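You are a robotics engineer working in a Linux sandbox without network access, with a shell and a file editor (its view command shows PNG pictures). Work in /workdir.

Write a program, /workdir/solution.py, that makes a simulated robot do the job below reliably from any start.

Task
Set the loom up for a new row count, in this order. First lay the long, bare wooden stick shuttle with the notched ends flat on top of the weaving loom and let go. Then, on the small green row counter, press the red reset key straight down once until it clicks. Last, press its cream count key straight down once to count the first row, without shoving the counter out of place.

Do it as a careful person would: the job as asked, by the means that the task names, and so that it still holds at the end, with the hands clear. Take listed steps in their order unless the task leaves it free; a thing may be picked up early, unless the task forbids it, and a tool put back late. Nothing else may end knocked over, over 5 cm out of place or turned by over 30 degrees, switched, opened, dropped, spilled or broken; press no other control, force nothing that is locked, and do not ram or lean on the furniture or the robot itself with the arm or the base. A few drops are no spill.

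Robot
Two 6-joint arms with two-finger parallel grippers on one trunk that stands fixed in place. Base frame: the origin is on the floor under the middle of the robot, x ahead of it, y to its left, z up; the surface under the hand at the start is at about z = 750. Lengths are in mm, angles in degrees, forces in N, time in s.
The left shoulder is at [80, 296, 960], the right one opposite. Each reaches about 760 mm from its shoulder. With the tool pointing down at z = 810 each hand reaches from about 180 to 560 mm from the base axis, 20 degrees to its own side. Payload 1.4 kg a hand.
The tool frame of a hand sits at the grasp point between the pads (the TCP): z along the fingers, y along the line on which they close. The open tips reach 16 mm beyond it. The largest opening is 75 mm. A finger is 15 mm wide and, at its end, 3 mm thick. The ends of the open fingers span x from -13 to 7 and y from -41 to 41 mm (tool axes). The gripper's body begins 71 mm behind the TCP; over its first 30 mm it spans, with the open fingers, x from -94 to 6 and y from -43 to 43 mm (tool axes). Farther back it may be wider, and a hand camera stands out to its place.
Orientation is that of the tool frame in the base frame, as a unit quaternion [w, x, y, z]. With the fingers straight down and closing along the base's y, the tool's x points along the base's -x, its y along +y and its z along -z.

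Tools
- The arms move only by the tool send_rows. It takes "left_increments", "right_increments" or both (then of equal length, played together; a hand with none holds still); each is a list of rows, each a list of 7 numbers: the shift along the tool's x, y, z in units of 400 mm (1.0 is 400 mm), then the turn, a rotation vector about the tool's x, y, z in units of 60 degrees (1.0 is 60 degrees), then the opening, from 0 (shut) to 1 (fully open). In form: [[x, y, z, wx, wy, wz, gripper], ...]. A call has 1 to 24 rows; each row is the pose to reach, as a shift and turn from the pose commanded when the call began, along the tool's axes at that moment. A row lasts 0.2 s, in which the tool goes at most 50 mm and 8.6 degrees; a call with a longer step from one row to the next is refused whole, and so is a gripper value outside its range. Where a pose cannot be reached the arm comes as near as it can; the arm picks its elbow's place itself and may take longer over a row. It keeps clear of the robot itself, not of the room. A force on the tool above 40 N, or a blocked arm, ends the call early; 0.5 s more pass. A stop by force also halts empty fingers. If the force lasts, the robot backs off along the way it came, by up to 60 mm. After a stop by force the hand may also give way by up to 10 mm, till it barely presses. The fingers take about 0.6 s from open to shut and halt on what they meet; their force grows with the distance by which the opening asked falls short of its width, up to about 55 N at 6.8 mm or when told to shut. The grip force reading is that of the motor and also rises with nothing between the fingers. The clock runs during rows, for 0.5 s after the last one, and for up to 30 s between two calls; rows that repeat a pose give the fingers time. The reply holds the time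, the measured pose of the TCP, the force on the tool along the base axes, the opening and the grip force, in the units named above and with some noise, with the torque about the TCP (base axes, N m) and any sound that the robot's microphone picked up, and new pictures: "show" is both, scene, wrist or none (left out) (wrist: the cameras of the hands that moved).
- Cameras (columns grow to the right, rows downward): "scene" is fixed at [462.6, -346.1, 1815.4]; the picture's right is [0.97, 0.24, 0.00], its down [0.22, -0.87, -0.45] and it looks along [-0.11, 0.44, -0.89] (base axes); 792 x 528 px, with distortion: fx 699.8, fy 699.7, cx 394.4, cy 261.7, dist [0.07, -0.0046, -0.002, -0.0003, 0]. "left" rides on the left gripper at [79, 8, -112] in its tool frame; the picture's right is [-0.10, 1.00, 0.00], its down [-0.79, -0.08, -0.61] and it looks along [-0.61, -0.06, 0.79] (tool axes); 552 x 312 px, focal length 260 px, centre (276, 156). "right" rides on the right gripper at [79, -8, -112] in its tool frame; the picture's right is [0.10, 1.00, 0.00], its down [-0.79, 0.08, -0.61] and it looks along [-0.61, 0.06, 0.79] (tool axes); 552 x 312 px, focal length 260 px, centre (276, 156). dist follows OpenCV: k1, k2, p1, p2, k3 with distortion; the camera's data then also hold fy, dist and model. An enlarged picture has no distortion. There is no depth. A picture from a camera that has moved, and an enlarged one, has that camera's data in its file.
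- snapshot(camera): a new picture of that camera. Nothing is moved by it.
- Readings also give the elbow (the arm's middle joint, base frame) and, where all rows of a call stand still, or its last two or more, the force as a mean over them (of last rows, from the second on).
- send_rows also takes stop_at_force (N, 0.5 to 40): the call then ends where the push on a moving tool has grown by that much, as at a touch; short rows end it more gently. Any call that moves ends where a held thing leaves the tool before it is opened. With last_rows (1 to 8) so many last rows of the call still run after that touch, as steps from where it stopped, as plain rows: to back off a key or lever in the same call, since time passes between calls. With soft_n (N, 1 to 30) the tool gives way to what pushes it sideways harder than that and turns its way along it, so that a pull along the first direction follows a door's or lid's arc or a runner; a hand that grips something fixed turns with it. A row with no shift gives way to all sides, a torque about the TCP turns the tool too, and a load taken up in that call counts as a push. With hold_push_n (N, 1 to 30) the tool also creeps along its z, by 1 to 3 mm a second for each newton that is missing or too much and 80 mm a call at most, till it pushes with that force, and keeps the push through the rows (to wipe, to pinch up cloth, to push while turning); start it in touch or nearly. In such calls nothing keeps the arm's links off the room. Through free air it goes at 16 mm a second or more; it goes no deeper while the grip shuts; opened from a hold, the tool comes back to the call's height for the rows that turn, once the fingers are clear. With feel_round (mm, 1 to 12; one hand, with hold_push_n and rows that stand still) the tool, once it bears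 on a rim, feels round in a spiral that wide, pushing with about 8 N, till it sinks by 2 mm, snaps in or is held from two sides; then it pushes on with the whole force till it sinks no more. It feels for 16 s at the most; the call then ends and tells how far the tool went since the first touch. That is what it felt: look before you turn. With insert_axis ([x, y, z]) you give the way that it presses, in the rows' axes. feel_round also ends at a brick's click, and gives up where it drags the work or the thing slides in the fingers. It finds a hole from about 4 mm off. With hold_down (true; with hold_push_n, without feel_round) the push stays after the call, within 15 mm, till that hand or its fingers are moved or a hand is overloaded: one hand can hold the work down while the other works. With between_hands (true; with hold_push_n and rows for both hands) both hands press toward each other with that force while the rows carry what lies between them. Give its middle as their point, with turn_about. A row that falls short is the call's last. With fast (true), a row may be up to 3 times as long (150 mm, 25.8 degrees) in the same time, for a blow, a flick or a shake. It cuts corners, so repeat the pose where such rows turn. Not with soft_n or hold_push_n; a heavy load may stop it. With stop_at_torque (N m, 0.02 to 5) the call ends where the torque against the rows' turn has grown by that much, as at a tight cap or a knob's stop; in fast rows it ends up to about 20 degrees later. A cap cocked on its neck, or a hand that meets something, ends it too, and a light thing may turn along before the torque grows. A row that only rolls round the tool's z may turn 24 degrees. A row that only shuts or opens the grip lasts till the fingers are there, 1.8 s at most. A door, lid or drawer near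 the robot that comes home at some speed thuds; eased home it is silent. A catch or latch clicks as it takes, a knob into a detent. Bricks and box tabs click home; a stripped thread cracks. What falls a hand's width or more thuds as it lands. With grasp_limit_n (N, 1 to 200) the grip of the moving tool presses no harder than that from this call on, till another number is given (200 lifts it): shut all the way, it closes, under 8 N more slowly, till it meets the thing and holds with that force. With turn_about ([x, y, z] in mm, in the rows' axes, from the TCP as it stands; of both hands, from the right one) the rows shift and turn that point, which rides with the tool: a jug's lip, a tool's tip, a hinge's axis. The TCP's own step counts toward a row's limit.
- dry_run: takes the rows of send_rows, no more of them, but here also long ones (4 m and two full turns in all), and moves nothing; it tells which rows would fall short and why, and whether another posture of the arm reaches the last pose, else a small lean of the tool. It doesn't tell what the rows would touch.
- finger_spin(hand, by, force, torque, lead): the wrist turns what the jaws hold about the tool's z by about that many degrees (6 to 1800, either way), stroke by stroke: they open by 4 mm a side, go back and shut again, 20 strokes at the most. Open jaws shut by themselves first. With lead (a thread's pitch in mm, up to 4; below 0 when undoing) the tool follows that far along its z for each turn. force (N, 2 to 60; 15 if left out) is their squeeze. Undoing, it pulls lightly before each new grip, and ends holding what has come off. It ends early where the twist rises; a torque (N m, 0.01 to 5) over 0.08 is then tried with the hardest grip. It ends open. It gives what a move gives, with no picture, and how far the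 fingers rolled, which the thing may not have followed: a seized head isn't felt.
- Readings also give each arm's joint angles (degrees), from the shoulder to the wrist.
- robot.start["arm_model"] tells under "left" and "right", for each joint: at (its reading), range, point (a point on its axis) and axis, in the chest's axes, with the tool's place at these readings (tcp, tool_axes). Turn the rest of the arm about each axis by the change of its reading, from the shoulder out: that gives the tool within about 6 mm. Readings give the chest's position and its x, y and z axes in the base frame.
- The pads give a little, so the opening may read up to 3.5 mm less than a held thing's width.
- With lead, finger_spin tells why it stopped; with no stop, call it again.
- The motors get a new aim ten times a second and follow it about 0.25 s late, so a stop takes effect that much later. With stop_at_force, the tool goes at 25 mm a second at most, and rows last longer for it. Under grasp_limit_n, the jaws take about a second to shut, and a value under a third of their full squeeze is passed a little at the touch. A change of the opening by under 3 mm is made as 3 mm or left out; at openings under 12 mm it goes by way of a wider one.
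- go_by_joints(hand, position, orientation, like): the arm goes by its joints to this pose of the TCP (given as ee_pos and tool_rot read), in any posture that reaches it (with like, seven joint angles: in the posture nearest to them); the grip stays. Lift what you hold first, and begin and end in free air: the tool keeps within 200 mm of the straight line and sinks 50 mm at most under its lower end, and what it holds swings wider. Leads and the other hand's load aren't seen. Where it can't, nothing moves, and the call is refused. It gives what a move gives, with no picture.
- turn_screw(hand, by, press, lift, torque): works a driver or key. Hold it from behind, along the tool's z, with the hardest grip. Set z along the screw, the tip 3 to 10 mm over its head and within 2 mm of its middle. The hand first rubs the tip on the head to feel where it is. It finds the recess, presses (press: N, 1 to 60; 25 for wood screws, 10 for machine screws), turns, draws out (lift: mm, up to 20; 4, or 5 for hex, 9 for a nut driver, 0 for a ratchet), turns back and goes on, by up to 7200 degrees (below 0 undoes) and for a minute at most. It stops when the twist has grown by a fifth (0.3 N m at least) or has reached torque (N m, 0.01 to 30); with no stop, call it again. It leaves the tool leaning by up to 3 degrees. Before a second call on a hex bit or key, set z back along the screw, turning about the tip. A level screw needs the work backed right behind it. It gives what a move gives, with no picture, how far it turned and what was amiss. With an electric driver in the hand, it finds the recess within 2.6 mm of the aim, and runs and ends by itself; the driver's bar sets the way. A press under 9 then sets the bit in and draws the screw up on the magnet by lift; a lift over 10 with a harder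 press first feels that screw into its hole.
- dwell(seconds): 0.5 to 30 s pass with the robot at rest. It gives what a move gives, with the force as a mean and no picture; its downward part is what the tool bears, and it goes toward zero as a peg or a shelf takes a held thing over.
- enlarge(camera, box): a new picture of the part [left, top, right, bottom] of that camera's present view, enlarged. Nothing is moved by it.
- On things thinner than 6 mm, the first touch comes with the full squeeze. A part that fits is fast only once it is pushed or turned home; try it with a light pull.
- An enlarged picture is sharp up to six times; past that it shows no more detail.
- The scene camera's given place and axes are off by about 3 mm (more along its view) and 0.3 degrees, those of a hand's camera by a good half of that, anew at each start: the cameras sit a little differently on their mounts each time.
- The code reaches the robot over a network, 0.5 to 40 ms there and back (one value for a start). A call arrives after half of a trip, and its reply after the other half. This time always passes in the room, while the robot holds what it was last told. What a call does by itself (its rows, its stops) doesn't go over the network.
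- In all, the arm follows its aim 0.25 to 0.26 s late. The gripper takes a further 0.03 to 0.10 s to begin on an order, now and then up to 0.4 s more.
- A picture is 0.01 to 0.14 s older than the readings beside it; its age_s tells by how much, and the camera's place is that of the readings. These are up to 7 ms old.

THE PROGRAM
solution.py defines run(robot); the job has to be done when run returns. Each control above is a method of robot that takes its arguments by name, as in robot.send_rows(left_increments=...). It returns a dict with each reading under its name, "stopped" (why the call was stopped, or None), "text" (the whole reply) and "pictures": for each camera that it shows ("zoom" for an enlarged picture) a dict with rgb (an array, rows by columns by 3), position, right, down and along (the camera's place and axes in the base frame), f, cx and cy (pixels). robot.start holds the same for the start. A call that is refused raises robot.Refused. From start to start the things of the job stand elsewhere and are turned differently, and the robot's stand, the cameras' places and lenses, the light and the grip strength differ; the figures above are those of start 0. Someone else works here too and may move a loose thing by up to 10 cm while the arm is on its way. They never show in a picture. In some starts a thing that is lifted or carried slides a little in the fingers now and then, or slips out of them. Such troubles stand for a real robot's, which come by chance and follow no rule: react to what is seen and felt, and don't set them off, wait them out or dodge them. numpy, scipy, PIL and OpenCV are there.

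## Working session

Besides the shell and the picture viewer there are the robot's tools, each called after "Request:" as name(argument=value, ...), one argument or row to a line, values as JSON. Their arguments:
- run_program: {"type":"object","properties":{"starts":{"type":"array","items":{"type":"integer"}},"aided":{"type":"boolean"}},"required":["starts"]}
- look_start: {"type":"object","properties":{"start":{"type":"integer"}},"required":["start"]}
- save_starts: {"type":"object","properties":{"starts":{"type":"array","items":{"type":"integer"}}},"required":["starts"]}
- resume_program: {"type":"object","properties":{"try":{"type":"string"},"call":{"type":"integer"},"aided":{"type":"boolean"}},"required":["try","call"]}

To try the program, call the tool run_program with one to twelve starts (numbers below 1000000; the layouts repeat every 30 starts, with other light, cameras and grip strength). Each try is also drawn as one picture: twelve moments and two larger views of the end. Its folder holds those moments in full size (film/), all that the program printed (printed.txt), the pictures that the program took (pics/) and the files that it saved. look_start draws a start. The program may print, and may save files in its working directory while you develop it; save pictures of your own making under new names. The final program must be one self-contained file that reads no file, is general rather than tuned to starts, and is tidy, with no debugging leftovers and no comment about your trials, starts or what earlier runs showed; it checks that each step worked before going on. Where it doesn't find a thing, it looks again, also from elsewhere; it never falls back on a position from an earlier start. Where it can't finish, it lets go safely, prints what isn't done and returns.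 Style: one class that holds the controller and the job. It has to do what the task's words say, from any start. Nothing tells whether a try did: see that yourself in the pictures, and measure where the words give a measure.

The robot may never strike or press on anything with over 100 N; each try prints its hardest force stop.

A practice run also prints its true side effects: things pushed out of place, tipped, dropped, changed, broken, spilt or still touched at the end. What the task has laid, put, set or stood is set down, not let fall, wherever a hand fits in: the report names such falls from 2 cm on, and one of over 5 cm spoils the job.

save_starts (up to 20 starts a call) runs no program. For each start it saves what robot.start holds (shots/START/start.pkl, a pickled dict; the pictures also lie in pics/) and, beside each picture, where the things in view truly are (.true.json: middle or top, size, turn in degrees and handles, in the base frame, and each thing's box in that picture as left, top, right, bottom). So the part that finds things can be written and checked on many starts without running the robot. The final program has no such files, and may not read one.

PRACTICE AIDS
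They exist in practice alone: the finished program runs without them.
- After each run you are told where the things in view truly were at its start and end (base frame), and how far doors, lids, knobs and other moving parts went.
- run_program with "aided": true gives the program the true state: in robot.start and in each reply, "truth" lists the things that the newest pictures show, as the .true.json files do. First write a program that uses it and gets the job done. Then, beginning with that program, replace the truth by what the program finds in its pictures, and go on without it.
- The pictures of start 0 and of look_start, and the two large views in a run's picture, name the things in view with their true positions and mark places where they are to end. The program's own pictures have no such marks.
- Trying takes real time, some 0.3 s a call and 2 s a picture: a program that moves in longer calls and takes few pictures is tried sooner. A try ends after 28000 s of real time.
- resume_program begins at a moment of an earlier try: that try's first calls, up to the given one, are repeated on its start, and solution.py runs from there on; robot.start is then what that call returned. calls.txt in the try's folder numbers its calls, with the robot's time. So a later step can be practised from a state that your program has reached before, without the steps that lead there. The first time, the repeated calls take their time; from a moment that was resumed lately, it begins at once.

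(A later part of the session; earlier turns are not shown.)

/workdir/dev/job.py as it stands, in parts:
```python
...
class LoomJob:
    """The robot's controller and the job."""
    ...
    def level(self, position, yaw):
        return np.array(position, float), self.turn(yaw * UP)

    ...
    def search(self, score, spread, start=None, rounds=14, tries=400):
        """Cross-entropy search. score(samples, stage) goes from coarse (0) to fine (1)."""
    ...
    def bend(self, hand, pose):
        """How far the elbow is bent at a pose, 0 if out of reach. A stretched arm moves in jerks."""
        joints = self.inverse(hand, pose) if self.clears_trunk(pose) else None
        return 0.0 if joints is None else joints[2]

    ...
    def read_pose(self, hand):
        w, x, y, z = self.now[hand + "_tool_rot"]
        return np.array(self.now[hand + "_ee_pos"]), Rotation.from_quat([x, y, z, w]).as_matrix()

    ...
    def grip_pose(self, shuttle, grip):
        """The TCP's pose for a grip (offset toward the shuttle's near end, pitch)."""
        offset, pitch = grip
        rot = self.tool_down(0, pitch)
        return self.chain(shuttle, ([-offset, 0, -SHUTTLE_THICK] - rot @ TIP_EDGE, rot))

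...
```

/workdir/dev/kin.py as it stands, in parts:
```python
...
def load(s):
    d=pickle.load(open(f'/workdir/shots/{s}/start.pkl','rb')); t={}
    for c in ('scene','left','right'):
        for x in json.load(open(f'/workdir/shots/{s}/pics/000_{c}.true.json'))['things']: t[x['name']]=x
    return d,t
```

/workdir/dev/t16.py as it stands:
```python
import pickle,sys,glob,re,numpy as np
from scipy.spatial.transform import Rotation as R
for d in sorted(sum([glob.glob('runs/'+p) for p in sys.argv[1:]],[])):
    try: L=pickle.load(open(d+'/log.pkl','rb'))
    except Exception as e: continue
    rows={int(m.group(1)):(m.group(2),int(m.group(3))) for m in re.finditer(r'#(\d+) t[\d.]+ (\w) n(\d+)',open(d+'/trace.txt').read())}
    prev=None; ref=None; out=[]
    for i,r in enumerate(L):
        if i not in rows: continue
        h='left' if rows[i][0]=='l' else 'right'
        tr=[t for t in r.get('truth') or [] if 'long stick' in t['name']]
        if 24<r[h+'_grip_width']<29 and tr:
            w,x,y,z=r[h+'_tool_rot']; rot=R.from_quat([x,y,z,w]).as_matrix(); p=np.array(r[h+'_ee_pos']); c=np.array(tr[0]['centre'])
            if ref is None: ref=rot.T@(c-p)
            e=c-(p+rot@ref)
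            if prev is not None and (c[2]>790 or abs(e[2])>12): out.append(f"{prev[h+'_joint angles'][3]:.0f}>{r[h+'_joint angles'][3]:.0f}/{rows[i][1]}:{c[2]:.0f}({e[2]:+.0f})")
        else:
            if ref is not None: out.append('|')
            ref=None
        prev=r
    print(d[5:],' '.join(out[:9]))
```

Request:
run_program(
  starts=[0,8,35,3,51,52,21,27],
  aided=true,
)

```text
start 0: the program ran to its end; ended at 133 s after 111 calls; force stops 0; side effects: none; picture: runs/021_start0/film.png
truly, at the start (base frame, mm): long stick shuttle middle [574.0, -32.0, 753.0], turned -180.0 degrees; weaving loom middle [494.0, 294.0, 763.0], turned -14.0 degrees; row counter reset key middle [301.0, -10.0, 771.0], slid to -0.0 (shut 0.0, open 2.0); row counter count key middle [301.0, -44.0, 771.0], slid to -0.0 (shut 0.0, open 2.0); yellow weft yarn middle [353.0, 199.0, 766.0]; yellow weft yarn middle [352.0, 200.0, 766.0]; yellow weft yarn middle [330.0, 195.0, 768.0]; yellow weft yarn middle [327.0, 196.0, 768.0]; yellow weft yarn middle [341.0, 211.0, 759.0]; yellow weft yarn middle [338.0, 215.0, 758.0]; white weft yarn middle [385.0, 155.0, 757.0]; white weft yarn middle [383.0, 154.0, 757.0]; copper weaving needle middle [413.0, 107.0, 752.0], turned 6.0 degrees; warp thread middle [550.0, 212.0, 773.0]; warp thread middle [551.0, 217.0, 773.0]; warp thread middle [553.0, 223.0, 773.0]
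truly, at the end (base frame, mm): long stick shuttle middle [510.0, 301.0, 774.0], turned -104.0 degrees; weaving loom middle [494.0, 294.0, 763.0], turned -14.0 degrees; row counter reset key middle [301.0, -10.0, 771.0], slid to -0.0 (shut 0.0, open 2.0); row counter count key middle [301.0, -44.0, 771.0], slid to -0.0 (shut 0.0, open 2.0); kitchen scale middle [340.0, -510.0, 759.0], turned 90.0 degrees; thin cream skein middle [300.0, 637.0, 763.0]; small green yarn ball middle [351.0, 573.0, 764.0]; speckled white skein middle [269.0, 701.0, 771.0]; pale green skein middle [313.0, 710.0, 766.0]; white skein middle [403.0, 618.0, 769.0]; kitchen scale tare button middle [426.0, -455.0, 769.0], slid to -0.0 (shut 0.0, open 2.0); small red skein middle [360.0, 713.0, 758.0]; thick straw skein middle [367.0, 745.0, 777.0]; small shuttle with beige yarn middle [354.0, -304.0, 755.0], turned -170.0 degrees; small shuttle with white yarn middle [342.0, -252.0, 755.0], turned -174.0 degrees; knot of waste yarn middle [466.0, -333.0, 758.0]
truly, parts that move: row counter reset key slides from 0 (shut) to 2 (open) mm: -0 at the start, -0 to 1.5 on the way, -0 at the end; row counter count key slides from 0 (shut) to 2 (open) mm: -0 at the start, -0 to 1.5 on the way, -0 at the end; kitchen scale tare button slides from 0 (shut) to 2 (open) mm: -0 at the start, -0 to -0 on the way, -0 at the end; warp beam wing nut turns from 0 (shut) to 180 (open) degrees: 0 at the start, 0 to 0 on the way, 0 at the end; cloth beam wing nut turns from 0 (shut) to 180 (open) degrees: 0 at the start, 0 to 0 on the way, 0 at the end
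The shuttle lies on the loom and the counter is at row 1.

start 8: the program ran to its end; ended at 103 s after 94 calls; force stops 0; side effects: none; picture: runs/021_start8/film.png
truly, at the start (base frame, mm): long stick shuttle middle [531.0, -53.0, 753.0], turned 15.0 degrees; weaving loom middle [494.0, 244.0, 763.0], turned -14.0 degrees; row counter reset key middle [301.0, -60.0, 771.0], slid to -0.0 (shut 0.0, open 2.0); row counter count key middle [301.0, -94.0, 771.0], slid to -0.0 (shut 0.0, open 2.0); small shuttle with yellow yarn middle [330.0, -250.0, 755.0], turned -178.0 degrees; row counter middle [290.0, -80.0, 759.0], turned 90.0 degrees; small shuttle with white yarn middle [342.0, -302.0, 755.0], turned -174.0 degrees; long silver weaving needle middle [510.0, -175.0, 752.0], turned 90.0 degrees; yellow weft yarn middle [327.0, 146.0, 768.0]; yellow weft yarn middle [330.0, 145.0, 768.0]; yellow weft yarn middle [353.0, 149.0, 766.0]; yellow weft yarn middle [352.0, 150.0, 766.0]; yellow weft yarn middle [341.0, 161.0, 759.0]; yellow weft yarn middle [338.0, 165.0, 758.0]; white weft yarn middle [383.0, 104.0, 757.0]; white weft yarn middle [385.0, 104.0, 757.0]
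truly, at the end (base frame, mm): long stick shuttle middle [522.0, 236.0, 774.0], turned 77.0 degrees; weaving loom middle [494.0, 244.0, 763.0], turned -14.0 degrees; row counter reset key middle [300.0, -61.0, 771.0], slid to -0.0 (shut 0.0, open 2.0); row counter count key middle [300.0, -95.0, 771.0], slid to -0.0 (shut 0.0, open 2.0); thin cream skein middle [301.0, 587.0, 763.0]; small green yarn ball middle [351.0, 522.0, 764.0]; speckled white skein middle [269.0, 651.0, 771.0]; kitchen scale middle [340.0, -560.0, 759.0], turned 90.0 degrees; pale green skein middle [313.0, 660.0, 766.0]; white skein middle [403.0, 568.0, 769.0]; small red skein middle [361.0, 663.0, 758.0]; thick straw skein middle [367.0, 694.0, 777.0]; kitchen scale tare button middle [426.0, -505.0, 769.0], slid to -0.0 (shut 0.0, open 2.0); small shuttle with beige yarn middle [354.0, -354.0, 755.0], turned -170.0 degrees; small shuttle with white yarn middle [342.0, -302.0, 755.0], turned -174.0 degrees; grey and orange skein middle [351.0, 784.0, 767.0]
truly, parts that move: row counter reset key slides from 0 (shut) to 2 (open) mm: -0 at the start, -0 to 1.5 on the way, -0 at the end; row counter count key slides from 0 (shut) to 2 (open) mm: -0 at the start, -0 to 1.5 on the way, -0 at the end; kitchen scale tare button slides from 0 (shut) to 2 (open) mm: -0 at the start, -0 to -0 on the way, -0 at the end; warp beam wing nut turns from 0 (shut) to 180 (open) degrees: 0 at the start, 0 to 0 on the way, 0 at the end; cloth beam wing nut turns from 0 (shut) to 180 (open) degrees: 0 at the start, 0 to 0 on the way, 0 at the end
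The shuttle lies on the loom and the counter is at row 1.

start 35: the program ran to its end; ended at 112 s after 97 calls; force stops 0; side effects: none; picture: runs/021_start35/film.png
truly, at the start (base frame, mm): long stick shuttle middle [566.0, -25.0, 753.0], turned 7.0 degrees; weaving loom middle [494.0, 244.0, 763.0], turned -14.0 degrees; row counter reset key middle [301.0, -60.0, 771.0], slid to -0.0 (shut 0.0, open 2.0); row counter count key middle [301.0, -94.0, 771.0], slid to -0.0 (shut 0.0, open 2.0); yellow weft yarn middle [327.0, 146.0, 768.0]; yellow weft yarn middle [330.0, 145.0, 768.0]; row counter middle [290.0, -80.0, 759.0], turned 90.0 degrees; yellow weft yarn middle [353.0, 149.0, 766.0]; yellow weft yarn middle [352.0, 150.0, 766.0]; cloth beam wing nut middle [236.0, 129.0, 764.0], turned to 0.0 degrees (shut 0.0, open 180.0); yellow weft yarn middle [338.0, 165.0, 758.0]; yellow weft yarn middle [341.0, 161.0, 759.0]; white weft yarn middle [383.0, 104.0, 757.0]; small shuttle with yellow yarn middle [330.0, -250.0, 755.0], turned -178.0 degrees; white weft yarn middle [385.0, 105.0, 757.0]; copper weaving needle middle [326.0, 55.0, 753.0], turned -87.0 degrees
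truly, at the end (base frame, mm): long stick shuttle middle [516.0, 260.0, 774.0], turned 75.0 degrees; weaving loom middle [494.0, 244.0, 763.0], turned -14.0 degrees; row counter reset key middle [301.0, -60.0, 771.0], slid to -0.0 (shut 0.0, open 2.0); row counter count key middle [301.0, -94.0, 771.0], slid to -0.0 (shut 0.0, open 2.0); thin cream skein middle [300.0, 587.0, 763.0]; speckled white skein middle [269.0, 651.0, 771.0]; kitchen scale middle [340.0, -560.0, 759.0], turned 90.0 degrees; small green yarn ball middle [351.0, 523.0, 764.0]; pale green skein middle [313.0, 660.0, 766.0]; white skein middle [403.0, 568.0, 769.0]; kitchen scale tare button middle [426.0, -505.0, 769.0], slid to -0.0 (shut 0.0, open 2.0); small red skein middle [360.0, 663.0, 758.0]; thick straw skein middle [367.0, 695.0, 777.0]; small shuttle with beige yarn middle [354.0, -354.0, 755.0], turned -170.0 degrees; small shuttle with white yarn middle [342.0, -302.0, 755.0], turned -174.0 degrees; grey and orange skein middle [351.0, 784.0, 767.0]
truly, parts that move: row counter reset key slides from 0 (shut) to 2 (open) mm: -0 at the start, -0 to 1.5 on the way, -0 at the end; row counter count key slides from 0 (shut) to 2 (open) mm: -0 at the start, -0 to 1.5 on the way, -0 at the end; cloth beam wing nut turns from 0 (shut) to 180 (open) degrees: 0 at the start, 0 to 0 on the way, 0 at the end; kitchen scale tare button slides from 0 (shut) to 2 (open) mm: -0 at the start, -0 to -0 on the way, -0 at the end; warp beam wing nut turns from 0 (shut) to 180 (open) degrees: 0 at the start, 0 to 0 on the way, 0 at the end
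The shuttle lies on the loom and the counter is at row 1.

start 3: the program ran to its end; ended at 153 s after 140 calls; force stops 0; side effects: none; picture: runs/021_start3/film.png
truly, at the start (base frame, mm): long stick shuttle middle [616.0, -43.0, 753.0], turned 171.0 degrees; weaving loom middle [494.0, 244.0, 763.0], turned -14.0 degrees; row counter reset key middle [301.0, -60.0, 771.0], slid to -0.0 (shut 0.0, open 2.0); row counter count key middle [301.0, -94.0, 771.0], slid to -0.0 (shut 0.0, open 2.0); small shuttle with yellow yarn middle [330.0, -250.0, 755.0], turned -178.0 degrees; yellow weft yarn middle [327.0, 146.0, 768.0]; yellow weft yarn middle [330.0, 145.0, 768.0]; yellow weft yarn middle [353.0, 149.0, 766.0]; yellow weft yarn middle [352.0, 150.0, 766.0]; yellow weft yarn middle [338.0, 165.0, 758.0]; yellow weft yarn middle [341.0, 161.0, 759.0]; small shuttle with white yarn middle [342.0, -302.0, 755.0], turned -174.0 degrees; long silver weaving needle middle [510.0, -175.0, 752.0], turned 90.0 degrees; white weft yarn middle [383.0, 104.0, 757.0]; white weft yarn middle [385.0, 104.0, 757.0]; row counter middle [290.0, -80.0, 759.0], turned 90.0 degrees
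truly, at the end (base frame, mm): long stick shuttle middle [512.0, 239.0, 774.0], turned -104.0 degrees; weaving loom middle [494.0, 244.0, 763.0], turned -14.0 degrees; row counter reset key middle [301.0, -60.0, 771.0], slid to -0.0 (shut 0.0, open 2.0); row counter count key middle [301.0, -94.0, 771.0], slid to -0.0 (shut 0.0, open 2.0); thin cream skein middle [301.0, 587.0, 763.0]; speckled white skein middle [269.0, 651.0, 771.0]; kitchen scale middle [340.0, -560.0, 759.0], turned 90.0 degrees; small green yarn ball middle [351.0, 522.0, 764.0]; pale green skein middle [313.0, 660.0, 766.0]; white skein middle [403.0, 568.0, 769.0]; small red skein middle [361.0, 663.0, 758.0]; kitchen scale tare button middle [426.0, -505.0, 769.0], slid to -0.0 (shut 0.0, open 2.0); thick straw skein middle [367.0, 694.0, 777.0]; small shuttle with beige yarn middle [354.0, -354.0, 755.0], turned -170.0 degrees; small shuttle with white yarn middle [342.0, -302.0, 755.0], turned -174.0 degrees; grey and orange skein middle [351.0, 784.0, 767.0]
truly, parts that move: row counter reset key slides from 0 (shut) to 2 (open) mm: -0 at the start, -0 to 1.5 on the way, -0 at the end; row counter count key slides from 0 (shut) to 2 (open) mm: -0 at the start, -0 to 1.5 on the way, -0 at the end; kitchen scale tare button slides from 0 (shut) to 2 (open) mm: -0 at the start, -0 to -0 on the way, -0 at the end; warp beam wing nut turns from 0 (shut) to 180 (open) degrees: 0 at the start, 0 to 0 on the way, 0 at the end; cloth beam wing nut turns from 0 (shut) to 180 (open) degrees: 0 at the start, 0 to 0 on the way, 0 at the end
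The shuttle lies on the loom and the counter is at row 1.

start 51: the program ran to its end; ended at 155 s after 141 calls; force stops 0; side effects: none; picture: runs/021_start51/film.png
truly, at the start (base frame, mm): long stick shuttle middle [597.0, -35.0, 753.0], turned -169.0 degrees; weaving loom middle [494.0, 244.0, 763.0], turned -14.0 degrees; row counter reset key middle [301.0, -60.0, 771.0], slid to -0.0 (shut 0.0, open 2.0); row counter count key middle [301.0, -94.0, 771.0], slid to -0.0 (shut 0.0, open 2.0); yellow weft yarn middle [353.0, 149.0, 766.0]; yellow weft yarn middle [330.0, 145.0, 768.0]; yellow weft yarn middle [327.0, 146.0, 768.0]; yellow weft yarn middle [352.0, 150.0, 766.0]; yellow weft yarn middle [341.0, 161.0, 759.0]; yellow weft yarn middle [338.0, 165.0, 758.0]; white weft yarn middle [383.0, 104.0, 757.0]; white weft yarn middle [385.0, 104.0, 757.0]; cloth beam wing nut middle [236.0, 129.0, 764.0], turned to 0.0 degrees (shut 0.0, open 180.0); row counter middle [290.0, -80.0, 759.0], turned 90.0 degrees; copper weaving needle middle [326.0, 55.0, 753.0], turned -87.0 degrees; copper weaving needle middle [413.0, 57.0, 752.0], turned 6.0 degrees
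truly, at the end (base frame, mm): long stick shuttle middle [520.0, 249.0, 774.0], turned -105.0 degrees; weaving loom middle [494.0, 244.0, 763.0], turned -14.0 degrees; row counter reset key middle [301.0, -60.0, 771.0], slid to -0.0 (shut 0.0, open 2.0); row counter count key middle [301.0, -94.0, 771.0], slid to -0.0 (shut 0.0, open 2.0); thin cream skein middle [301.0, 587.0, 763.0]; speckled white skein middle [269.0, 651.0, 771.0]; kitchen scale middle [340.0, -560.0, 759.0], turned 90.0 degrees; small green yarn ball middle [351.0, 522.0, 764.0]; pale green skein middle [313.0, 660.0, 766.0]; white skein middle [403.0, 568.0, 769.0]; thick straw skein middle [367.0, 694.0, 777.0]; kitchen scale tare button middle [426.0, -505.0, 769.0], slid to -0.0 (shut 0.0, open 2.0); small shuttle with beige yarn middle [354.0, -354.0, 755.0], turned -170.0 degrees; small shuttle with white yarn middle [342.0, -302.0, 755.0], turned -174.0 degrees; knot of waste yarn middle [465.0, -383.0, 758.0]; rubber stamp middle [540.0, -490.0, 789.0], turned 95.0 degrees
truly, parts that move: row counter reset key slides from 0 (shut) to 2 (open) mm: -0 at the start, -0 to 1.5 on the way, -0 at the end; row counter count key slides from 0 (shut) to 2 (open) mm: -0 at the start, -0 to 1.5 on the way, -0 at the end; cloth beam wing nut turns from 0 (shut) to 180 (open) degrees: 0 at the start, 0 to 0 on the way, 0 at the end; kitchen scale tare button slides from 0 (shut) to 2 (open) mm: -0 at the start, -0 to -0 on the way, -0 at the end; warp beam wing nut turns from 0 (shut) to 180 (open) degrees: 0 at the start, 0 to 0 on the way, 0 at the end
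The shuttle lies on the loom and the counter is at row 1.

start 52: the program ran to its end; ended at 151 s after 137 calls; force stops 0; side effects: none; picture: runs/021_start52/film.png
truly, at the start (base frame, mm): long stick shuttle middle [636.0, -55.0, 753.0], turned -3.0 degrees; weaving loom middle [544.0, 244.0, 763.0], turned -14.0 degrees; row counter reset key middle [351.0, -60.0, 771.0], slid to -0.0 (shut 0.0, open 2.0); row counter count key middle [351.0, -94.0, 771.0], slid to -0.0 (shut 0.0, open 2.0); yellow weft yarn middle [377.0, 146.0, 768.0]; yellow weft yarn middle [380.0, 145.0, 768.0]; yellow weft yarn middle [403.0, 149.0, 766.0]; yellow weft yarn middle [402.0, 150.0, 766.0]; yellow weft yarn middle [388.0, 165.0, 758.0]; yellow weft yarn middle [391.0, 161.0, 759.0]; cloth beam wing nut middle [286.0, 129.0, 764.0], turned to 0.0 degrees (shut 0.0, open 180.0); white weft yarn middle [433.0, 104.0, 757.0]; white weft yarn middle [435.0, 104.0, 757.0]; copper weaving needle middle [376.0, 55.0, 753.0], turned -87.0 degrees; copper weaving needle middle [463.0, 57.0, 752.0], turned 6.0 degrees; row counter middle [340.0, -80.0, 759.0], turned 90.0 degrees
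truly, at the end (base frame, mm): long stick shuttle middle [571.0, 248.0, 774.0], turned 76.0 degrees; weaving loom middle [544.0, 244.0, 763.0], turned -14.0 degrees; row counter reset key middle [351.0, -60.0, 771.0], slid to -0.0 (shut 0.0, open 2.0); row counter count key middle [351.0, -94.0, 771.0], slid to -0.0 (shut 0.0, open 2.0); thin cream skein middle [351.0, 587.0, 763.0]; speckled white skein middle [319.0, 651.0, 771.0]; kitchen scale middle [390.0, -560.0, 759.0], turned 90.0 degrees; small green yarn ball middle [401.0, 522.0, 764.0]; pale green skein middle [363.0, 660.0, 766.0]; white skein middle [453.0, 568.0, 769.0]; small red skein middle [411.0, 663.0, 758.0]; kitchen scale tare button middle [476.0, -505.0, 769.0], slid to -0.0 (shut 0.0, open 2.0); thick straw skein middle [417.0, 694.0, 777.0]; small shuttle with beige yarn middle [404.0, -354.0, 755.0], turned -170.0 degrees; small shuttle with white yarn middle [392.0, -302.0, 755.0], turned -174.0 degrees; grey and orange skein middle [401.0, 784.0, 767.0]
truly, parts that move: row counter reset key slides from 0 (shut) to 2 (open) mm: -0 at the start, -0 to 1.5 on the way, -0 at the end; row counter count key slides from 0 (shut) to 2 (open) mm: -0 at the start, -0 to 1.5 on the way, -0 at the end; cloth beam wing nut turns from 0 (shut) to 180 (open) degrees: 0 at the start, 0 to 0 on the way, 0 at the end; kitchen scale tare button slides from 0 (shut) to 2 (open) mm: -0 at the start, -0 to -0 on the way, -0 at the end; warp beam wing nut turns from 0 (shut) to 180 (open) degrees: 0 at the start, 0 to 0 on the way, 0 at the end
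The shuttle lies on the loom and the counter is at row 1.

start 21: the program ran to its end; ended at 161 s after 148 calls; force stops 0; side effects: none; picture: runs/021_start21/film.png
truly, at the start (base frame, mm): long stick shuttle middle [597.0, -35.0, 753.0], turned -169.0 degrees; weaving loom middle [494.0, 244.0, 763.0], turned -14.0 degrees; row counter reset key middle [301.0, -60.0, 771.0], slid to -0.0 (shut 0.0, open 2.0); row counter count key middle [301.0, -94.0, 771.0], slid to -0.0 (shut 0.0, open 2.0); yellow weft yarn middle [353.0, 149.0, 766.0]; yellow weft yarn middle [352.0, 150.0, 766.0]; yellow weft yarn middle [330.0, 145.0, 768.0]; yellow weft yarn middle [327.0, 146.0, 768.0]; yellow weft yarn middle [341.0, 161.0, 759.0]; yellow weft yarn middle [338.0, 165.0, 758.0]; white weft yarn middle [383.0, 104.0, 757.0]; white weft yarn middle [385.0, 105.0, 757.0]; copper weaving needle middle [326.0, 55.0, 753.0], turned -87.0 degrees; copper weaving needle middle [413.0, 57.0, 752.0], turned 6.0 degrees; cloth beam wing nut middle [236.0, 129.0, 764.0], turned to 0.0 degrees (shut 0.0, open 180.0); warp thread middle [550.0, 162.0, 773.0]
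truly, at the end (base frame, mm): long stick shuttle middle [517.0, 246.0, 774.0], turned -104.0 degrees; weaving loom middle [494.0, 244.0, 763.0], turned -14.0 degrees; row counter reset key middle [301.0, -60.0, 771.0], slid to -0.0 (shut 0.0, open 2.0); row counter count key middle [301.0, -94.0, 771.0], slid to -0.0 (shut 0.0, open 2.0); thin cream skein middle [300.0, 587.0, 763.0]; speckled white skein middle [269.0, 651.0, 771.0]; kitchen scale middle [340.0, -560.0, 759.0], turned 90.0 degrees; small green yarn ball middle [351.0, 523.0, 764.0]; pale green skein middle [313.0, 660.0, 766.0]; white skein middle [403.0, 568.0, 769.0]; thick straw skein middle [367.0, 695.0, 777.0]; kitchen scale tare button middle [426.0, -505.0, 769.0], slid to -0.0 (shut 0.0, open 2.0); small shuttle with beige yarn middle [354.0, -354.0, 755.0], turned -170.0 degrees; small shuttle with white yarn middle [342.0, -302.0, 755.0], turned -174.0 degrees; knot of waste yarn middle [466.0, -383.0, 758.0]; rubber stamp middle [540.0, -490.0, 789.0], turned 95.0 degrees
truly, parts that move: row counter reset key slides from 0 (shut) to 2 (open) mm: -0 at the start, -0 to 1.5 on the way, -0 at the end; row counter count key slides from 0 (shut) to 2 (open) mm: -0 at the start, -0 to 1.5 on the way, -0 at the end; cloth beam wing nut turns from 0 (shut) to 180 (open) degrees: 0 at the start, 0 to 0 on the way, 0 at the end; kitchen scale tare button slides from 0 (shut) to 2 (open) mm: -0 at the start, -0 to -0 on the way, -0 at the end; warp beam wing nut turns from 0 (shut) to 180 (open) degrees: 0 at the start, 0 to 0 on the way, 0 at the end
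The shuttle lies on the loom and the counter is at row 1.

start 27: the program ran to its end; ended at 164 s after 151 calls; force stops 0; side effects: none; picture: runs/021_start27/film.png
truly, at the start (base frame, mm): long stick shuttle middle [553.0, -42.0, 753.0], turned 17.0 degrees; weaving loom middle [494.0, 244.0, 763.0], turned -14.0 degrees; row counter reset key middle [301.0, -60.0, 771.0], slid to -0.0 (shut 0.0, open 2.0); row counter count key middle [301.0, -94.0, 771.0], slid to -0.0 (shut 0.0, open 2.0); small shuttle with yellow yarn middle [330.0, -250.0, 755.0], turned -178.0 degrees; row counter middle [290.0, -80.0, 759.0], turned 90.0 degrees; small shuttle with white yarn middle [342.0, -302.0, 755.0], turned -174.0 degrees; long silver weaving needle middle [510.0, -175.0, 752.0], turned 90.0 degrees; yellow weft yarn middle [327.0, 146.0, 768.0]; yellow weft yarn middle [330.0, 145.0, 768.0]; yellow weft yarn middle [353.0, 149.0, 766.0]; yellow weft yarn middle [352.0, 150.0, 766.0]; yellow weft yarn middle [338.0, 165.0, 758.0]; yellow weft yarn middle [341.0, 161.0, 759.0]; small shuttle with beige yarn middle [354.0, -354.0, 755.0], turned -170.0 degrees; white weft yarn middle [383.0, 104.0, 757.0]
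truly, at the end (base frame, mm): long stick shuttle middle [523.0, 246.0, 774.0], turned 75.0 degrees; weaving loom middle [494.0, 244.0, 763.0], turned -14.0 degrees; row counter reset key middle [301.0, -60.0, 771.0], slid to -0.0 (shut 0.0, open 2.0); row counter count key middle [301.0, -94.0, 771.0], slid to -0.0 (shut 0.0, open 2.0); thin cream skein middle [301.0, 587.0, 763.0]; speckled white skein middle [269.0, 651.0, 771.0]; kitchen scale middle [340.0, -560.0, 759.0], turned 90.0 degrees; small green yarn ball middle [351.0, 522.0, 764.0]; pale green skein middle [313.0, 660.0, 766.0]; white skein middle [403.0, 568.0, 769.0]; thick straw skein middle [367.0, 694.0, 777.0]; kitchen scale tare button middle [426.0, -505.0, 769.0], slid to -0.0 (shut 0.0, open 2.0); small shuttle with beige yarn middle [354.0, -354.0, 755.0], turned -170.0 degrees; small shuttle with white yarn middle [342.0, -302.0, 755.0], turned -174.0 degrees; knot of waste yarn middle [465.0, -383.0, 758.0]; small shuttle with yellow yarn middle [330.0, -250.0, 755.0], turned -178.0 degrees
truly, parts that move: row counter reset key slides from 0 (shut) to 2 (open) mm: -0 at the start, -0 to 1.5 on the way, -0 at the end; row counter count key slides from 0 (shut) to 2 (open) mm: -0 at the start, -0 to 1.5 on the way, -0 at the end; warp beam wing nut turns from 0 (shut) to 180 (open) degrees: 0 at the start, 0 to 0 on the way, 0 at the end; cloth beam wing nut turns from 0 (shut) to 180 (open) degrees: 0 at the start, 0 to 0 on the way, 0 at the end; kitchen scale tare button slides from 0 (shut) to 2 (open) mm: -0 at the start, -0 to -0 on the way, -0 at the end
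The shuttle lies on the loom and the counter is at row 1.
```

```bash
cd /workdir && python3 dev/sum2.py '021_*'; python3 dev/t16.py '021_*'
```

```text
== 021_start0 S(574,-32,753/-180/0) 
  plan [572, -30, 757, 0, 0, 0] g(32 30) sight! pick! oor oor S(545,22,753/-167/0) 
  plan [543, 23, 757, 13, 0, 0] g(0 25) td-2.5 SWUNG oor oor oor z777/3 z826/1 z831/1 z837/2 z837/2 z797/2 td-6.2 S(510,301,774/-104/1) 0?? 0?? c1 000 000 c1 001
== 021_start21 S(597,-35,753/-169/0) 
  plan [592, -41, 757, 11, 0, 0] g(0 30) td1.2 SWUNG z836/1 z829/1 z828/1 z766/1 td1.7 S(543,-32,753/170/0) 
  plan [539, -38, 757, -10, 0, 0] g(0 30) td1.1 oor z829/0 z820/1 z830/3 z829/2 z839/4 z795/3 td-4.1 S(517,246,774/-104/0) 0?? 0?? c1 000 000 c1 001
== 021_start27 S(553,-42,753/17/0) 
  plan [555, -37, 757, 17, 0, 0] g(0 25) td-0.4 SWUNG z831/0 z830/0 z828/2 z770/2 td-0.3 S(532,-43,753/-10/0) 
  plan [535, -38, 757, -10, 0, 0] g(16 25) oor td0.9 oor oor oor z807/0 z796/6 z828/2 z826/3 z834/4 z791/4 td-0.7 S(523,246,774/75/1) 0?? 0?? c1 000 000 c1 001
== 021_start3 S(616,-43,753/171/0) 
  plan [617, -42, 757, -9, 0, 0] g(64 25) td2.0 z830/0 z829/1 z828/1 z771/1 td0.7 S(535,-36,753/159/0) 
  plan [535, -36, 757, -20, 0, 0] g(0 30) td-0.0 z830/0 z830/1 z829/1 z829/1 z838/3 z794/2 td-3.9 S(512,239,774/-104/1) 0?? 0?? c1 000 000 c1 001
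== 021_start35 S(566,-25,753/7/0) 
  plan [563, -28, 757, 7, 0, 0] g(64 25) td-1.6 SWUNG z835/0 z829/1 z829/1 z835/1 z838/2 z796/1 td-6.0 S(516,260,774/75/1) 0?? 0?? c1 000 000 c1 001
== 021_start51 S(597,-35,753/-169/0) 
  plan [597, -39, 757, 10, 0, 0] g(32 25) td-3.2 SWUNG z832/0 z832/0 z831/0 z774/0 td-2.5 S(538,-36,753/170/0) 
  plan [538, -39, 757, -10, 0, 0] g(0 30) td1.6 z846/2 z820/3 z832/2 z831/2 z838/3 z794/2 td-3.6 S(520,249,774/-105/1) ??? 0?? c1 000 000 c1 001
== 021_start52 S(636,-55,753/-3/0) 
  plan [633, -54, 757, -3, 0, 0] g(64 25) td1.7 z830/1 z826/2 z824/1 z768/1 td2.6 S(563,-20,753/-10/0) 
  plan [560, -20, 757, -10, 0, 0] g(0 30) td1.6 z826/0 z825/1 z825/1 z833/2 z830/2 z790/2 td-1.6 S(571,248,774/76/1) 0?? 0?? c1 000 000 c1 001
== 021_start8 S(531,-53,753/15/0) 
  plan [527, -50, 757, 15, 0, 0] g(48 30) td2.8 SWUNG z821/1 z824/1 z825/1 z833/1 z834/1 z791/1 td-3.7 S(522,236,774/77/1) 0?? 0?? c1 000 000 c1 001
021_start0 21>16/6:759(-29) 16>17/3:766(-16) 15>67/11:825(-0) 67>90/4:831(-1) 90>89/6:837(+0) 89>72/6:837(-1) 72>74/4:815(+0) 74>76/2:805(+1) 76>76/1:797(+0)
021_start21 40>27/6:805(-1) 27>24/2:836(-2) 24>40/5:829(-1) 40>56/2:828(-1) 56>58/4:818(-0) 58>61/4:793(+0) | 36>16/6:810(+9) 16>17/2:806(-3)
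021_start27 67>63/6:802(-3) 63>59/2:831(-3) 59>60/3:830(-3) 60>61/3:828(-1) 61>64/4:815(-0) 64>67/4:795(+1) | 23>16/6:785(-15) 19>17/4:808(-1)
021_start3 45>34/5:810(-2) 34>32/2:830(-2) 32>51/2:829(-1) 51>64/2:828(-0) 64>67/4:815(+0) 67>70/4:792(+0) | 53>45/6:798(-2) 45>44/3:829(-3)
021_start35 51>41/6:805(-3) 41>37/2:835(-2) 37>70/4:829(-2) 70>88/4:829(-3) 88>88/6:835(-0) 88>71/6:838(-1) 71>73/4:816(-1) 73>75/2:804(-1) 75>75/1:796(-1)
021_start51 48>39/6:805(-3) 39>36/2:832(-2) 36>52/2:832(-2) 52>61/3:831(-1) 61>64/4:822(-0) 64>66/4:796(-1) | 39>26/6:794(+5) 26>18/3:846(+0)
021_start52 47>37/6:799(-1) 37>36/2:830(-3) 36>48/3:826(-2) 48>56/3:824(-2) 56>60/4:810(-1) 60>63/4:791(-1) | 35>20/6:805(-1) 20>19/2:826(-1)
021_start8 47>38/5:801(-3) 38>37/2:821(-3) 37>68/3:824(-1) 68>87/4:825(+1) 87>87/6:833(+4) 87>70/7:834(+5) 70>72/4:812(+5) 72>73/2:800(+5) 73>73/1:795(+5)
```

View /workdir/runs/021_start51/film.png

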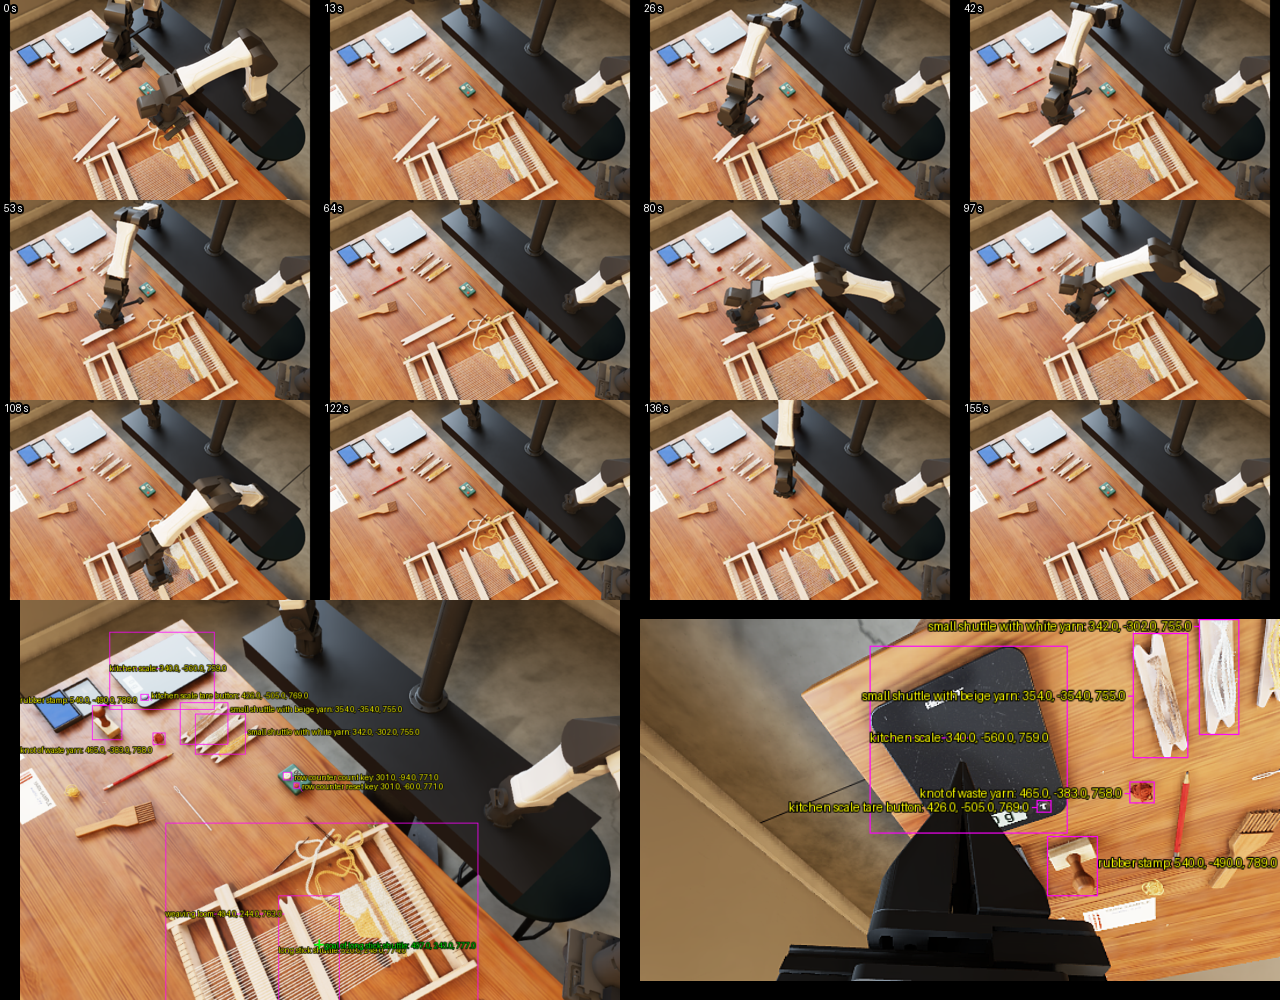

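```bash
cd /workdir && python3 - <<'E'
import re,pickle
for run,a,b in (('021_start0',6,56),('021_start27',52,95)):
    L=pickle.load(open(f'runs/{run}/log.pkl','rb')); n=0
    print('=====',run)
    for l in open(f'runs/{run}/trace.txt'):
        m=re.match(r'\s+#(\d+) ',l)
        if m: n=int(m.group(1))
        if a<=n<=b:
            l=l.rstrip()
            if m and 'left_joint angles' in L[n]:
                tr=[(t['centre'],t.get('tilt')) for t in L[n].get('truth') or [] if 'long stick' in t['name']]
                l=re.sub(r'F\[.*?\] ','',l)[:95]+f" e{L[n]['left_joint angles'][3]} {tr[0] if tr and L[n]['left_grip_width']<30 else ''}"
            if not re.match(r'(find_|confirm|lies_on|hover|sight_held|   held|take_fix)',l) and 'enlarge' not in l: print(l[:170])
E
```

```text
===== 021_start0
plan  -> (([571.5, -30.0, 757.0] R[0.3, -0.0, 0.1]) (32 30) ([516.5, 300.2, 778.5] R[75.7, 0.0, 0.0])) [1.1s]
    #7 t17.5 l n19 [474.2, -30.9, 873.2] w46.0 e63.1 
    #8 snapshot left [([574.0, -32.0, 753.0], -180.0, 0)]
   fix [1.1, -4.5, 1.4, -1.3, -3.4, -2.6]
sight_shuttle (left ([571.5, -30.0, 757.0] R[0.3, -0.0, 0.1]) 6) -> ([573.7, -28.2, 757.0] R[0.0, 0.0, 0.0]) [1.5s]
    #9 t20.1 l n3 [535.8, -23.1, 816.1] w46.0 e23.9 
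    #10 t21.1 l n2 [540.9, -27.7, 802.8] w46.0 e29.2 
    #11 t22.0 l n2 [532.9, -20.1, 788.4] w46.0 e34.7 
    #12 t22.8 l n1 [539.0, -24.4, 795.5] w46.0 e30.3 
    #13 t23.5 l n1 [536.7, -22.9, 788.8] w46.0 e33.6 
    #14 snapshot left [([545.0, 22.0, 753.0], -167.0, 0)]
   fix [-1.4, -5.6, 1.9, -0.8, -3.3, -2.5]
sight_shuttle (left ([573.7, -28.2, 757.0] R[0.0, 0.0, 0.0]) 3) -> None [1.3s]
pick (left ([571.5, -30.0, 757.0] R[0.3, -0.0, 0.1]) (32 30)) -> False [3.0s]
    #16 t26.0 l n4 [531.1, -17.8, 823.7] w46.0  ["left hand out of reach, approached as far as  e18.5 
    #17 t27.3 l n2 [540.7, -25.3, 872.3] w46.0  ["left hand out of reach, approached as far as  e16.7 
    #18 t31.9 l n20 [226.3, 540.4, 965.3] w46.0 e90.5 
    #19 snapshot scene [([545.0, 22.0, 753.0], -167.0, 0)]
plan  -> (([542.9, 23.4, 757.0] R[12.8, -0.0, 0.1]) (0 25) ([516.5, 300.1, 778.5] R[75.7, 0.0, 0.0])) [0.3s]
    #23 t44.8 l n17 [446.8, 5.5, 872.9] w46.0 e63.4 
    #24 snapshot left [([545.0, 22.0, 753.0], -167.0, 0)]
   fix [0.5, -5.8, -0.0, -1.3, -3.2, -2.3]
sight_shuttle (left ([542.9, 23.4, 757.0] R[12.8, -0.0, 0.1]) 6) -> ([545.2, 26.1, 757.0] R[12.9, 0.0, 0.0]) [1.7s]
    #25 t47.9 l n4 [538.2, 31.8, 819.0] w46.0 e29.2 
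    #26 t49.0 l n3 [549.5, 27.1, 810.4] w46.0 e30.9 
    #27 t50.1 l n2 [542.7, 31.5, 793.5] w46.0 e32.7 
    #28 snapshot left [([545.0, 22.0, 753.0], -167.0, 0)]
   fix [-1.7, -3.9, 0.6, -0.9, -3.1, -2.5]
sight_shuttle (left ([545.2, 26.1, 757.0] R[12.9, 0.0, 0.0]) 3) -> ([547.1, 25.4, 757.0] R[12.6, 0.0, 0.0]) [1.5s]
    #29 t52.5 l n2 [545.4, 29.5, 789.1] w46.0 e28.3 
    #30 t53.3 l n1 [544.4, 30.0, 778.0] w46.0 e32.9 
    #31 t54.0 l n1 [549.2, 27.4, 779.0] w46.0 e33.1 
    #32 t54.8 l n1 [545.9, 29.4, 771.1] w46.0 e36.3 
    #33 t55.5 l n1 [545.8, 29.6, 769.6] w46.0 e35.6 
    #34 t56.3 l n1 [545.7, 29.3, 766.3] w46.0 e34.7 
    #35 t57.0 l n1 [546.2, 28.9, 765.8] w46.0 e35.2 
    #36 t57.9 l n1 [546.3, 29.2, 763.4] w46.0 e35.1 
    #37 t58.6 l n1 [546.2, 29.2, 763.6] w46.0 e35.4 
    #38 t59.4 l n1 [546.4, 29.2, 763.6] w46.0 e35.2 
touch_down (left ([545.4, 25.0, 766.8] R[-167.4, 25.0, -180.0]) 5) -> -2.57 [0.1s]
    #39 t60.9 l n4 [546.9, 29.4, 763.8] w26.2  ['left_mean force: [-2.51, 1.11, 3.56]', 'right_ e34.9 ([545.0, 24.0, 753.0], 0)
    #40 t62.1 l n3 [549.2, 25.6, 763.6] w26.2 e31.7 ([547.0, 22.0, 753.0], 0)
    #41 t63.3 l n3 [546.6, 21.0, 755.0] w26.2 e23.9 ([552.0, 14.0, 754.0], 0)
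    #42 t64.5 l n3 [551.5, 13.3, 761.7] w26.2 e21.1 ([549.0, 11.0, 754.0], 1)
swing_clear (left) -> None [0.1s]
pick (left ([542.9, 23.4, 757.0] R[12.8, -0.0, 0.1]) (0 25)) -> True [3.5s]
    #43 t66.1 l n6 [556.0, 9.4, 798.7] w26.2  ["left hand out of reach, approached as far as th e16.0 ([542.0, 15.0, 759.0], 4)
    #44 t66.8 l n3 [546.7, 15.6, 793.2] w26.2  ["left hand out of reach, approached as far as t e16.8 ([541.0, 15.0, 766.0], 4)
    #45 t67.6 l n4 [542.5, 18.0, 789.0] w26.2  ["left hand out of reach, approached as far as t e14.8 ([547.0, 10.0, 778.0], 3)
    #46 snapshot left [([547.0, 11.0, 777.0], -177.0, 3)]
    #47 t70.6 l n11 [476.9, 40.4, 835.9] w26.2 e66.9 ([477.0, 35.0, 825.0], 1)
    #48 snapshot left [([478.0, 35.0, 826.0], -165.0, 1)]
    #49 t72.2 l n4 [416.5, 66.5, 842.5] w26.2 e90.0 ([416.0, 60.0, 831.0], 1)
    #50 snapshot left [([416.0, 60.0, 831.0], -153.0, 1)]
    #51 t74.4 l n6 [462.6, 182.9, 847.7] w26.2 e89.4 ([462.0, 179.0, 837.0], 2)
    #52 snapshot left [([462.0, 179.0, 837.0], -129.0, 2)]
    #53 t76.5 l n6 [510.4, 300.9, 848.4] w26.2 e72.4 ([509.0, 300.0, 837.0], 2)
carry (left ([516.5, 300.1, 778.5] R[75.7, 0.0, 0.0])) -> True [1.2s]
    #54 snapshot left [([509.0, 300.0, 837.0], -104.0, 2)]
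    #55 t78.2 l n4 [515.5, 300.5, 825.4] w26.2 e73.8 ([514.0, 301.0, 815.0], 2)
    #56 t79.2 l n2 [513.9, 300.5, 815.3] w26.2 e75.7 ([512.0, 301.0, 805.0], 2)
===== 021_start27
    #52 t60.2 r n2 [531.5, -35.0, 823.2] w50.2 e93.3 
lay (right ([540.0, -40.0, 757.0] R[-10.0, 0.0, 0.0])) -> True [0.6s]
    #53 t61.4 r n3 [530.7, -36.5, 882.6] w50.2 e93.3 
    #54 t65.5 r n17 [226.9, -536.7, 965.3] w50.2 e93.3 
    #55 snapshot scene [([532.0, -43.0, 753.0], -10.0, 0)]
plan  -> (([534.9, -38.4, 757.0] R[-10.0, 0.0, -0.0]) (16 25) ([521.6, 256.0, 778.5] R[75.8, 0.0, 0.0])) [0.5s]
    #59 t74.7 l n18 [439.2, -23.0, 870.9] w46.0 e72.4 
    #60 snapshot left [([532.0, -43.0, 753.0], -10.0, 0)]
   fix [-6.5, -0.9, 2.7, -2.5, -1.1, -1.3]
sight_shuttle (left ([534.9, -38.4, 757.0] R[-10.0, 0.0, -0.0]) 6) -> ([535.7, -38.9, 757.0] R[-9.8, 0.0, 0.0]) [2.2s]
    #61 t78.4 l n4 [523.9, -34.5, 814.7] w46.0  ["left hand out of reach, approached as far as  e16.7 
    #62 t79.3 l n2 [529.3, -38.1, 815.6] w46.0 e31.5 
    #63 t80.5 l n3 [519.7, -29.4, 787.6] w46.0 e32.3 
    #64 t81.2 l n1 [521.1, -30.9, 785.2] w46.0 e31.9 
    #65 t82.0 l n1 [522.6, -31.3, 785.9] w46.0 e31.3 
    #66 snapshot left [([532.0, -43.0, 753.0], -10.0, 0)]
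   fix [-8.3, 3.7, 1.6, -2.8, -1.1, -1.8]
sight_shuttle (left ([535.7, -38.9, 757.0] R[-9.8, 0.0, 0.0]) 3) -> ([535.9, -40.0, 757.0] R[-10.0, 0.0, 0.0]) [1.2s]
    #67 t84.0 l n1 [527.7, -37.3, 782.6] w46.0 e25.6 
    #68 t84.7 l n1 [523.5, -36.2, 772.9] w46.0 e18.5 
    #69 t85.5 l n1 [528.6, -40.3, 773.4] w46.0 e22.2 
    #70 t86.2 l n1 [528.6, -41.4, 779.3] w46.0 e18.2 
    #71 t87.2 l n1 [525.5, -38.1, 773.6] w46.0 e19.3 
    #72 t88.0 l n1 [525.6, -39.3, 770.2] w46.0 e20.2 
    #73 t88.7 l n1 [527.2, -39.7, 769.3] w46.0 e21.6 
    #74 t89.5 l n1 [526.7, -40.0, 768.4] w46.0 e23.9 
    #75 t90.2 l n1 [525.6, -38.6, 766.4] w46.0 e24.7 
    #76 t91.0 l n1 [526.7, -38.7, 766.7] w46.0 e24.7 
    #77 t91.7 l n1 [526.5, -39.5, 766.2] w46.0 e26.0 
    #78 t92.5 l n1 [527.5, -40.3, 766.1] w46.0 e24.3 
touch_down (left ([518.4, -36.9, 766.8] R[170.0, 25.0, -180.0]) 5) -> 0.92 [0.1s]
    #79 t94.0 l n4 [528.0, -41.1, 766.2] w26.2  ['left_mean force: [1.36, -1.09, 2.34]', 'right e23.3 ([533.0, -42.0, 754.0], 0)
swing_clear (left) -> None [0.0s]
pick (left ([534.9, -38.4, 757.0] R[-10.0, 0.0, -0.0]) (16 25)) -> True [3.7s]
    #80 t95.4 l n6 [529.1, -41.3, 812.3] w26.2  ["left hand out of reach, approached as far as  e16.0 ([532.0, -42.0, 785.0], 1)
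    #81 t96.1 l n2 [516.6, -31.3, 792.1] w26.2  ["left hand out of reach, approached as far as  e18.7 ([520.0, -32.0, 771.0], 5)
    #82 t97.1 l n4 [524.0, -37.4, 821.2] w26.2  ["left hand out of reach, approached as far as  e16.6 ([531.0, -41.0, 808.0], 0)
    #83 snapshot left [([530.0, -41.0, 807.0], -10.0, 0)]
    #84 t100.5 l n12 [464.9, -11.1, 829.7] w26.2 e58.2 ([455.0, 1.0, 796.0], 6)
    #85 snapshot left [([455.0, 1.0, 796.0], 8.0, 6)]
    #86 t102.5 l n5 [416.2, 8.3, 841.4] w26.2 e76.4 ([422.0, 8.0, 828.0], 2)
    #87 snapshot left [([422.0, 8.0, 828.0], 26.0, 2)]
    #88 t104.6 l n6 [459.5, 125.0, 839.8] w26.2 e80.2 ([463.0, 129.0, 826.0], 3)
    #89 snapshot left [([463.0, 129.0, 826.0], 51.0, 3)]
    #90 t106.7 l n6 [523.0, 235.7, 848.1] w26.2 e64.2 ([524.0, 246.0, 834.0], 4)
carry (left ([521.6, 256.0, 778.5] R[75.8, 0.0, 0.0])) -> True [1.5s]
    #91 snapshot left [([524.0, 246.0, 834.0], 76.0, 4)]
    #92 t108.4 l n4 [525.1, 236.6, 827.1] w26.2 e65.4 ([526.0, 246.0, 813.0], 4)
    #93 t109.4 l n2 [522.9, 237.5, 813.1] w26.2 e66.7 ([523.0, 247.0, 799.0], 4)
    #94 t110.1 l n1 [522.3, 238.3, 807.5] w26.2 e67.5 ([523.0, 247.0, 793.0], 4)
    #95 t110.9 l n1 [521.5, 238.3, 804.8] w26.2 e68.2 ([522.0, 247.0, 791.0], 4)
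```

```bash
cd /workdir && cat dev/t8.py; cat > dev/t17.py <<'E'
import pickle,sys,glob,re,numpy as np
sys.path.insert(0,'dev')
from job import *
class Rb: pass
for d in sorted(sum([glob.glob('runs/'+p) for p in sys.argv[1:]],[])):
    try: L=pickle.load(open(d+'/log.pkl','rb'))
    except Exception as e: continue
    r=Rb(); r.start=L[0]; j=LoomJob(r); out=[]; n=0; plan=None
    for l in open(d+'/trace.txt'):
        m=re.match(r'\s+#(\d+) t[\d.]+ (\w)',l)
        if m: n=int(m.group(1)); h='left' if m.group(2)=='l' else 'right'
        if l.startswith('plan') and 'None' not in l:
            g=re.search(r'\(\(\[(.*?)\] R\[(.*?)\]\) \((\d+) (\d+)\)',l); v=[float(x) for x in (g.group(1)+','+g.group(2)).split(',')]
            plan=(j.level(v[:3],v[3]),(int(g.group(3)),int(g.group(4))))
        if m and 'mean force' in l and plan and L[n][h+'_grip_width']<30:
            j.now=L[n]
            out.append(f"{h[0]}{plan[1]} {j.bend(h,j.grip_pose(*plan)):.0f}/{j.bend(h,j.read_pose(h)):.0f}/{L[n][h+'_joint angles'][3]:.0f}"); plan=None
    print(d[5:],' | '.join(out))
E
python3 dev/t17.py '017_*' '018_*' '019_*' '021_*'
```

```text
from v import *
from job import *
import json,glob,collections
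class Rb: pass
# planner statistics over layouts and random displacements
rng=np.random.default_rng(int(sys.argv[1])); out=[]
for st in range(int(sys.argv[1]),30,6):
    S=pickle.load(open(f'/workdir/shots/{st}/start.pkl','rb')); rb=Rb(); rb.start=S; j=LoomJob(rb)
    T=json.load(open(glob.glob(f'/workdir/shots/{st}/**/*scene.true.json',recursive=True)[0]))
    T=T if isinstance(T,list) else T.get('things') or T.get('truth')
    sh=[t for t in T if 'long stick' in t['name']][0]; lo=[t for t in T if t['name']=='weaving loom'][0]
    j.loom=j.level([lo['centre'][0]+6,lo['centre'][1],WARP_Z],-14); j.cluttered=lambda *a:0.0
    res=[]
    for k in range(5):
        d=np.zeros(2) if k==0 else rng.uniform(50,100)*np.array([np.cos(a:=rng.uniform(0,6.3)),np.sin(a)])
        s=j.level([*(np.array(sh['centre'][:2])+d),757],sh['yaw']+(k>0)*rng.uniform(-15,15))
        if not j.lies_free(s,10): continue
        for n,(hand,*lim) in enumerate(REACHES):
            pl=j.plan(s,hand,j.places_on_loom() if hand=='left' else j.places_on_table(s),*lim)
            if pl: break
        res.append(f"{s[0][:2].round().astype(int).tolist()}:{n}{hand[0]}{pl[1] if pl else 'NONE'}")
    print(st,*res,flush=True)
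017_start21 l(95, 30) 46/36/35
017_start22 r(65, 25) 51/47/47 | l(0, 30) 48/45/45
017_start24 l(20, 30) 51/48/48
017_start3 l(95, 25) 50/47/47 | l(50, 30) 49/42/42
017_start5 
017_start51 l(95, 30) 46/41/41 | l(95, 30) 53/48/48
017_start52 r(65, 25) 49/46/46 | l(0, 30) 47/39/38
017_start6 l(0, 10) 52/58/58
018_start19 l(16, 25) 48/36/36
018_start27 r(0, 25) 57/68/68 | l(0, 30) 51/27/26
018_start29 l(0, 10) 55/52/52
018_start3 r(64, 30) 48/46/46 | l(32, 25) 52/47/47 | l(0, 30) 48/44/44
018_start35 l(64, 25) 50/51/51
018_start5 l(16, 25) 53/51/51
018_start51 r(80, 25) 41/38/38 | l(0, 30) 50/39/39
018_start8 l(0, 15) 55/55/55
019_start0 l(32, 30) 47/38/38 | l(0, 10) 72/68/68
019_start18 l(16, 25) 52/59/60 | l(0, 10) 96/102/102
019_start2 l(0, 25) 58/62/62 | l(0, 10) 68/64/64
019_start20 l(0, 10) 48/53/53
019_start4 l(0, 30) 49/51/51 | l(0, 10) 88/91/91
019_start43 l(16, 25) 52/55/55 | l(0, 10) 78/68/68
019_start7 l(0, 25) 58/47/47 | l(0, 10) 82/64/64
021_start0 l(0, 25) 49/35/35
021_start21 r(0, 30) 50/38/37 | l(0, 30) 50/35/36
021_start27 r(0, 25) 57/67/67 | l(16, 25) 48/24/23
021_start3 r(64, 25) 48/45/45 | l(0, 30) 57/52/53
021_start35 l(64, 25) 50/50/50
021_start51 r(32, 25) 52/48/48 | l(0, 30) 50/39/39
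021_start52 r(64, 25) 49/47/47 | l(0, 30) 46/35/35
021_start8 l(48, 30) 50/47/47
```

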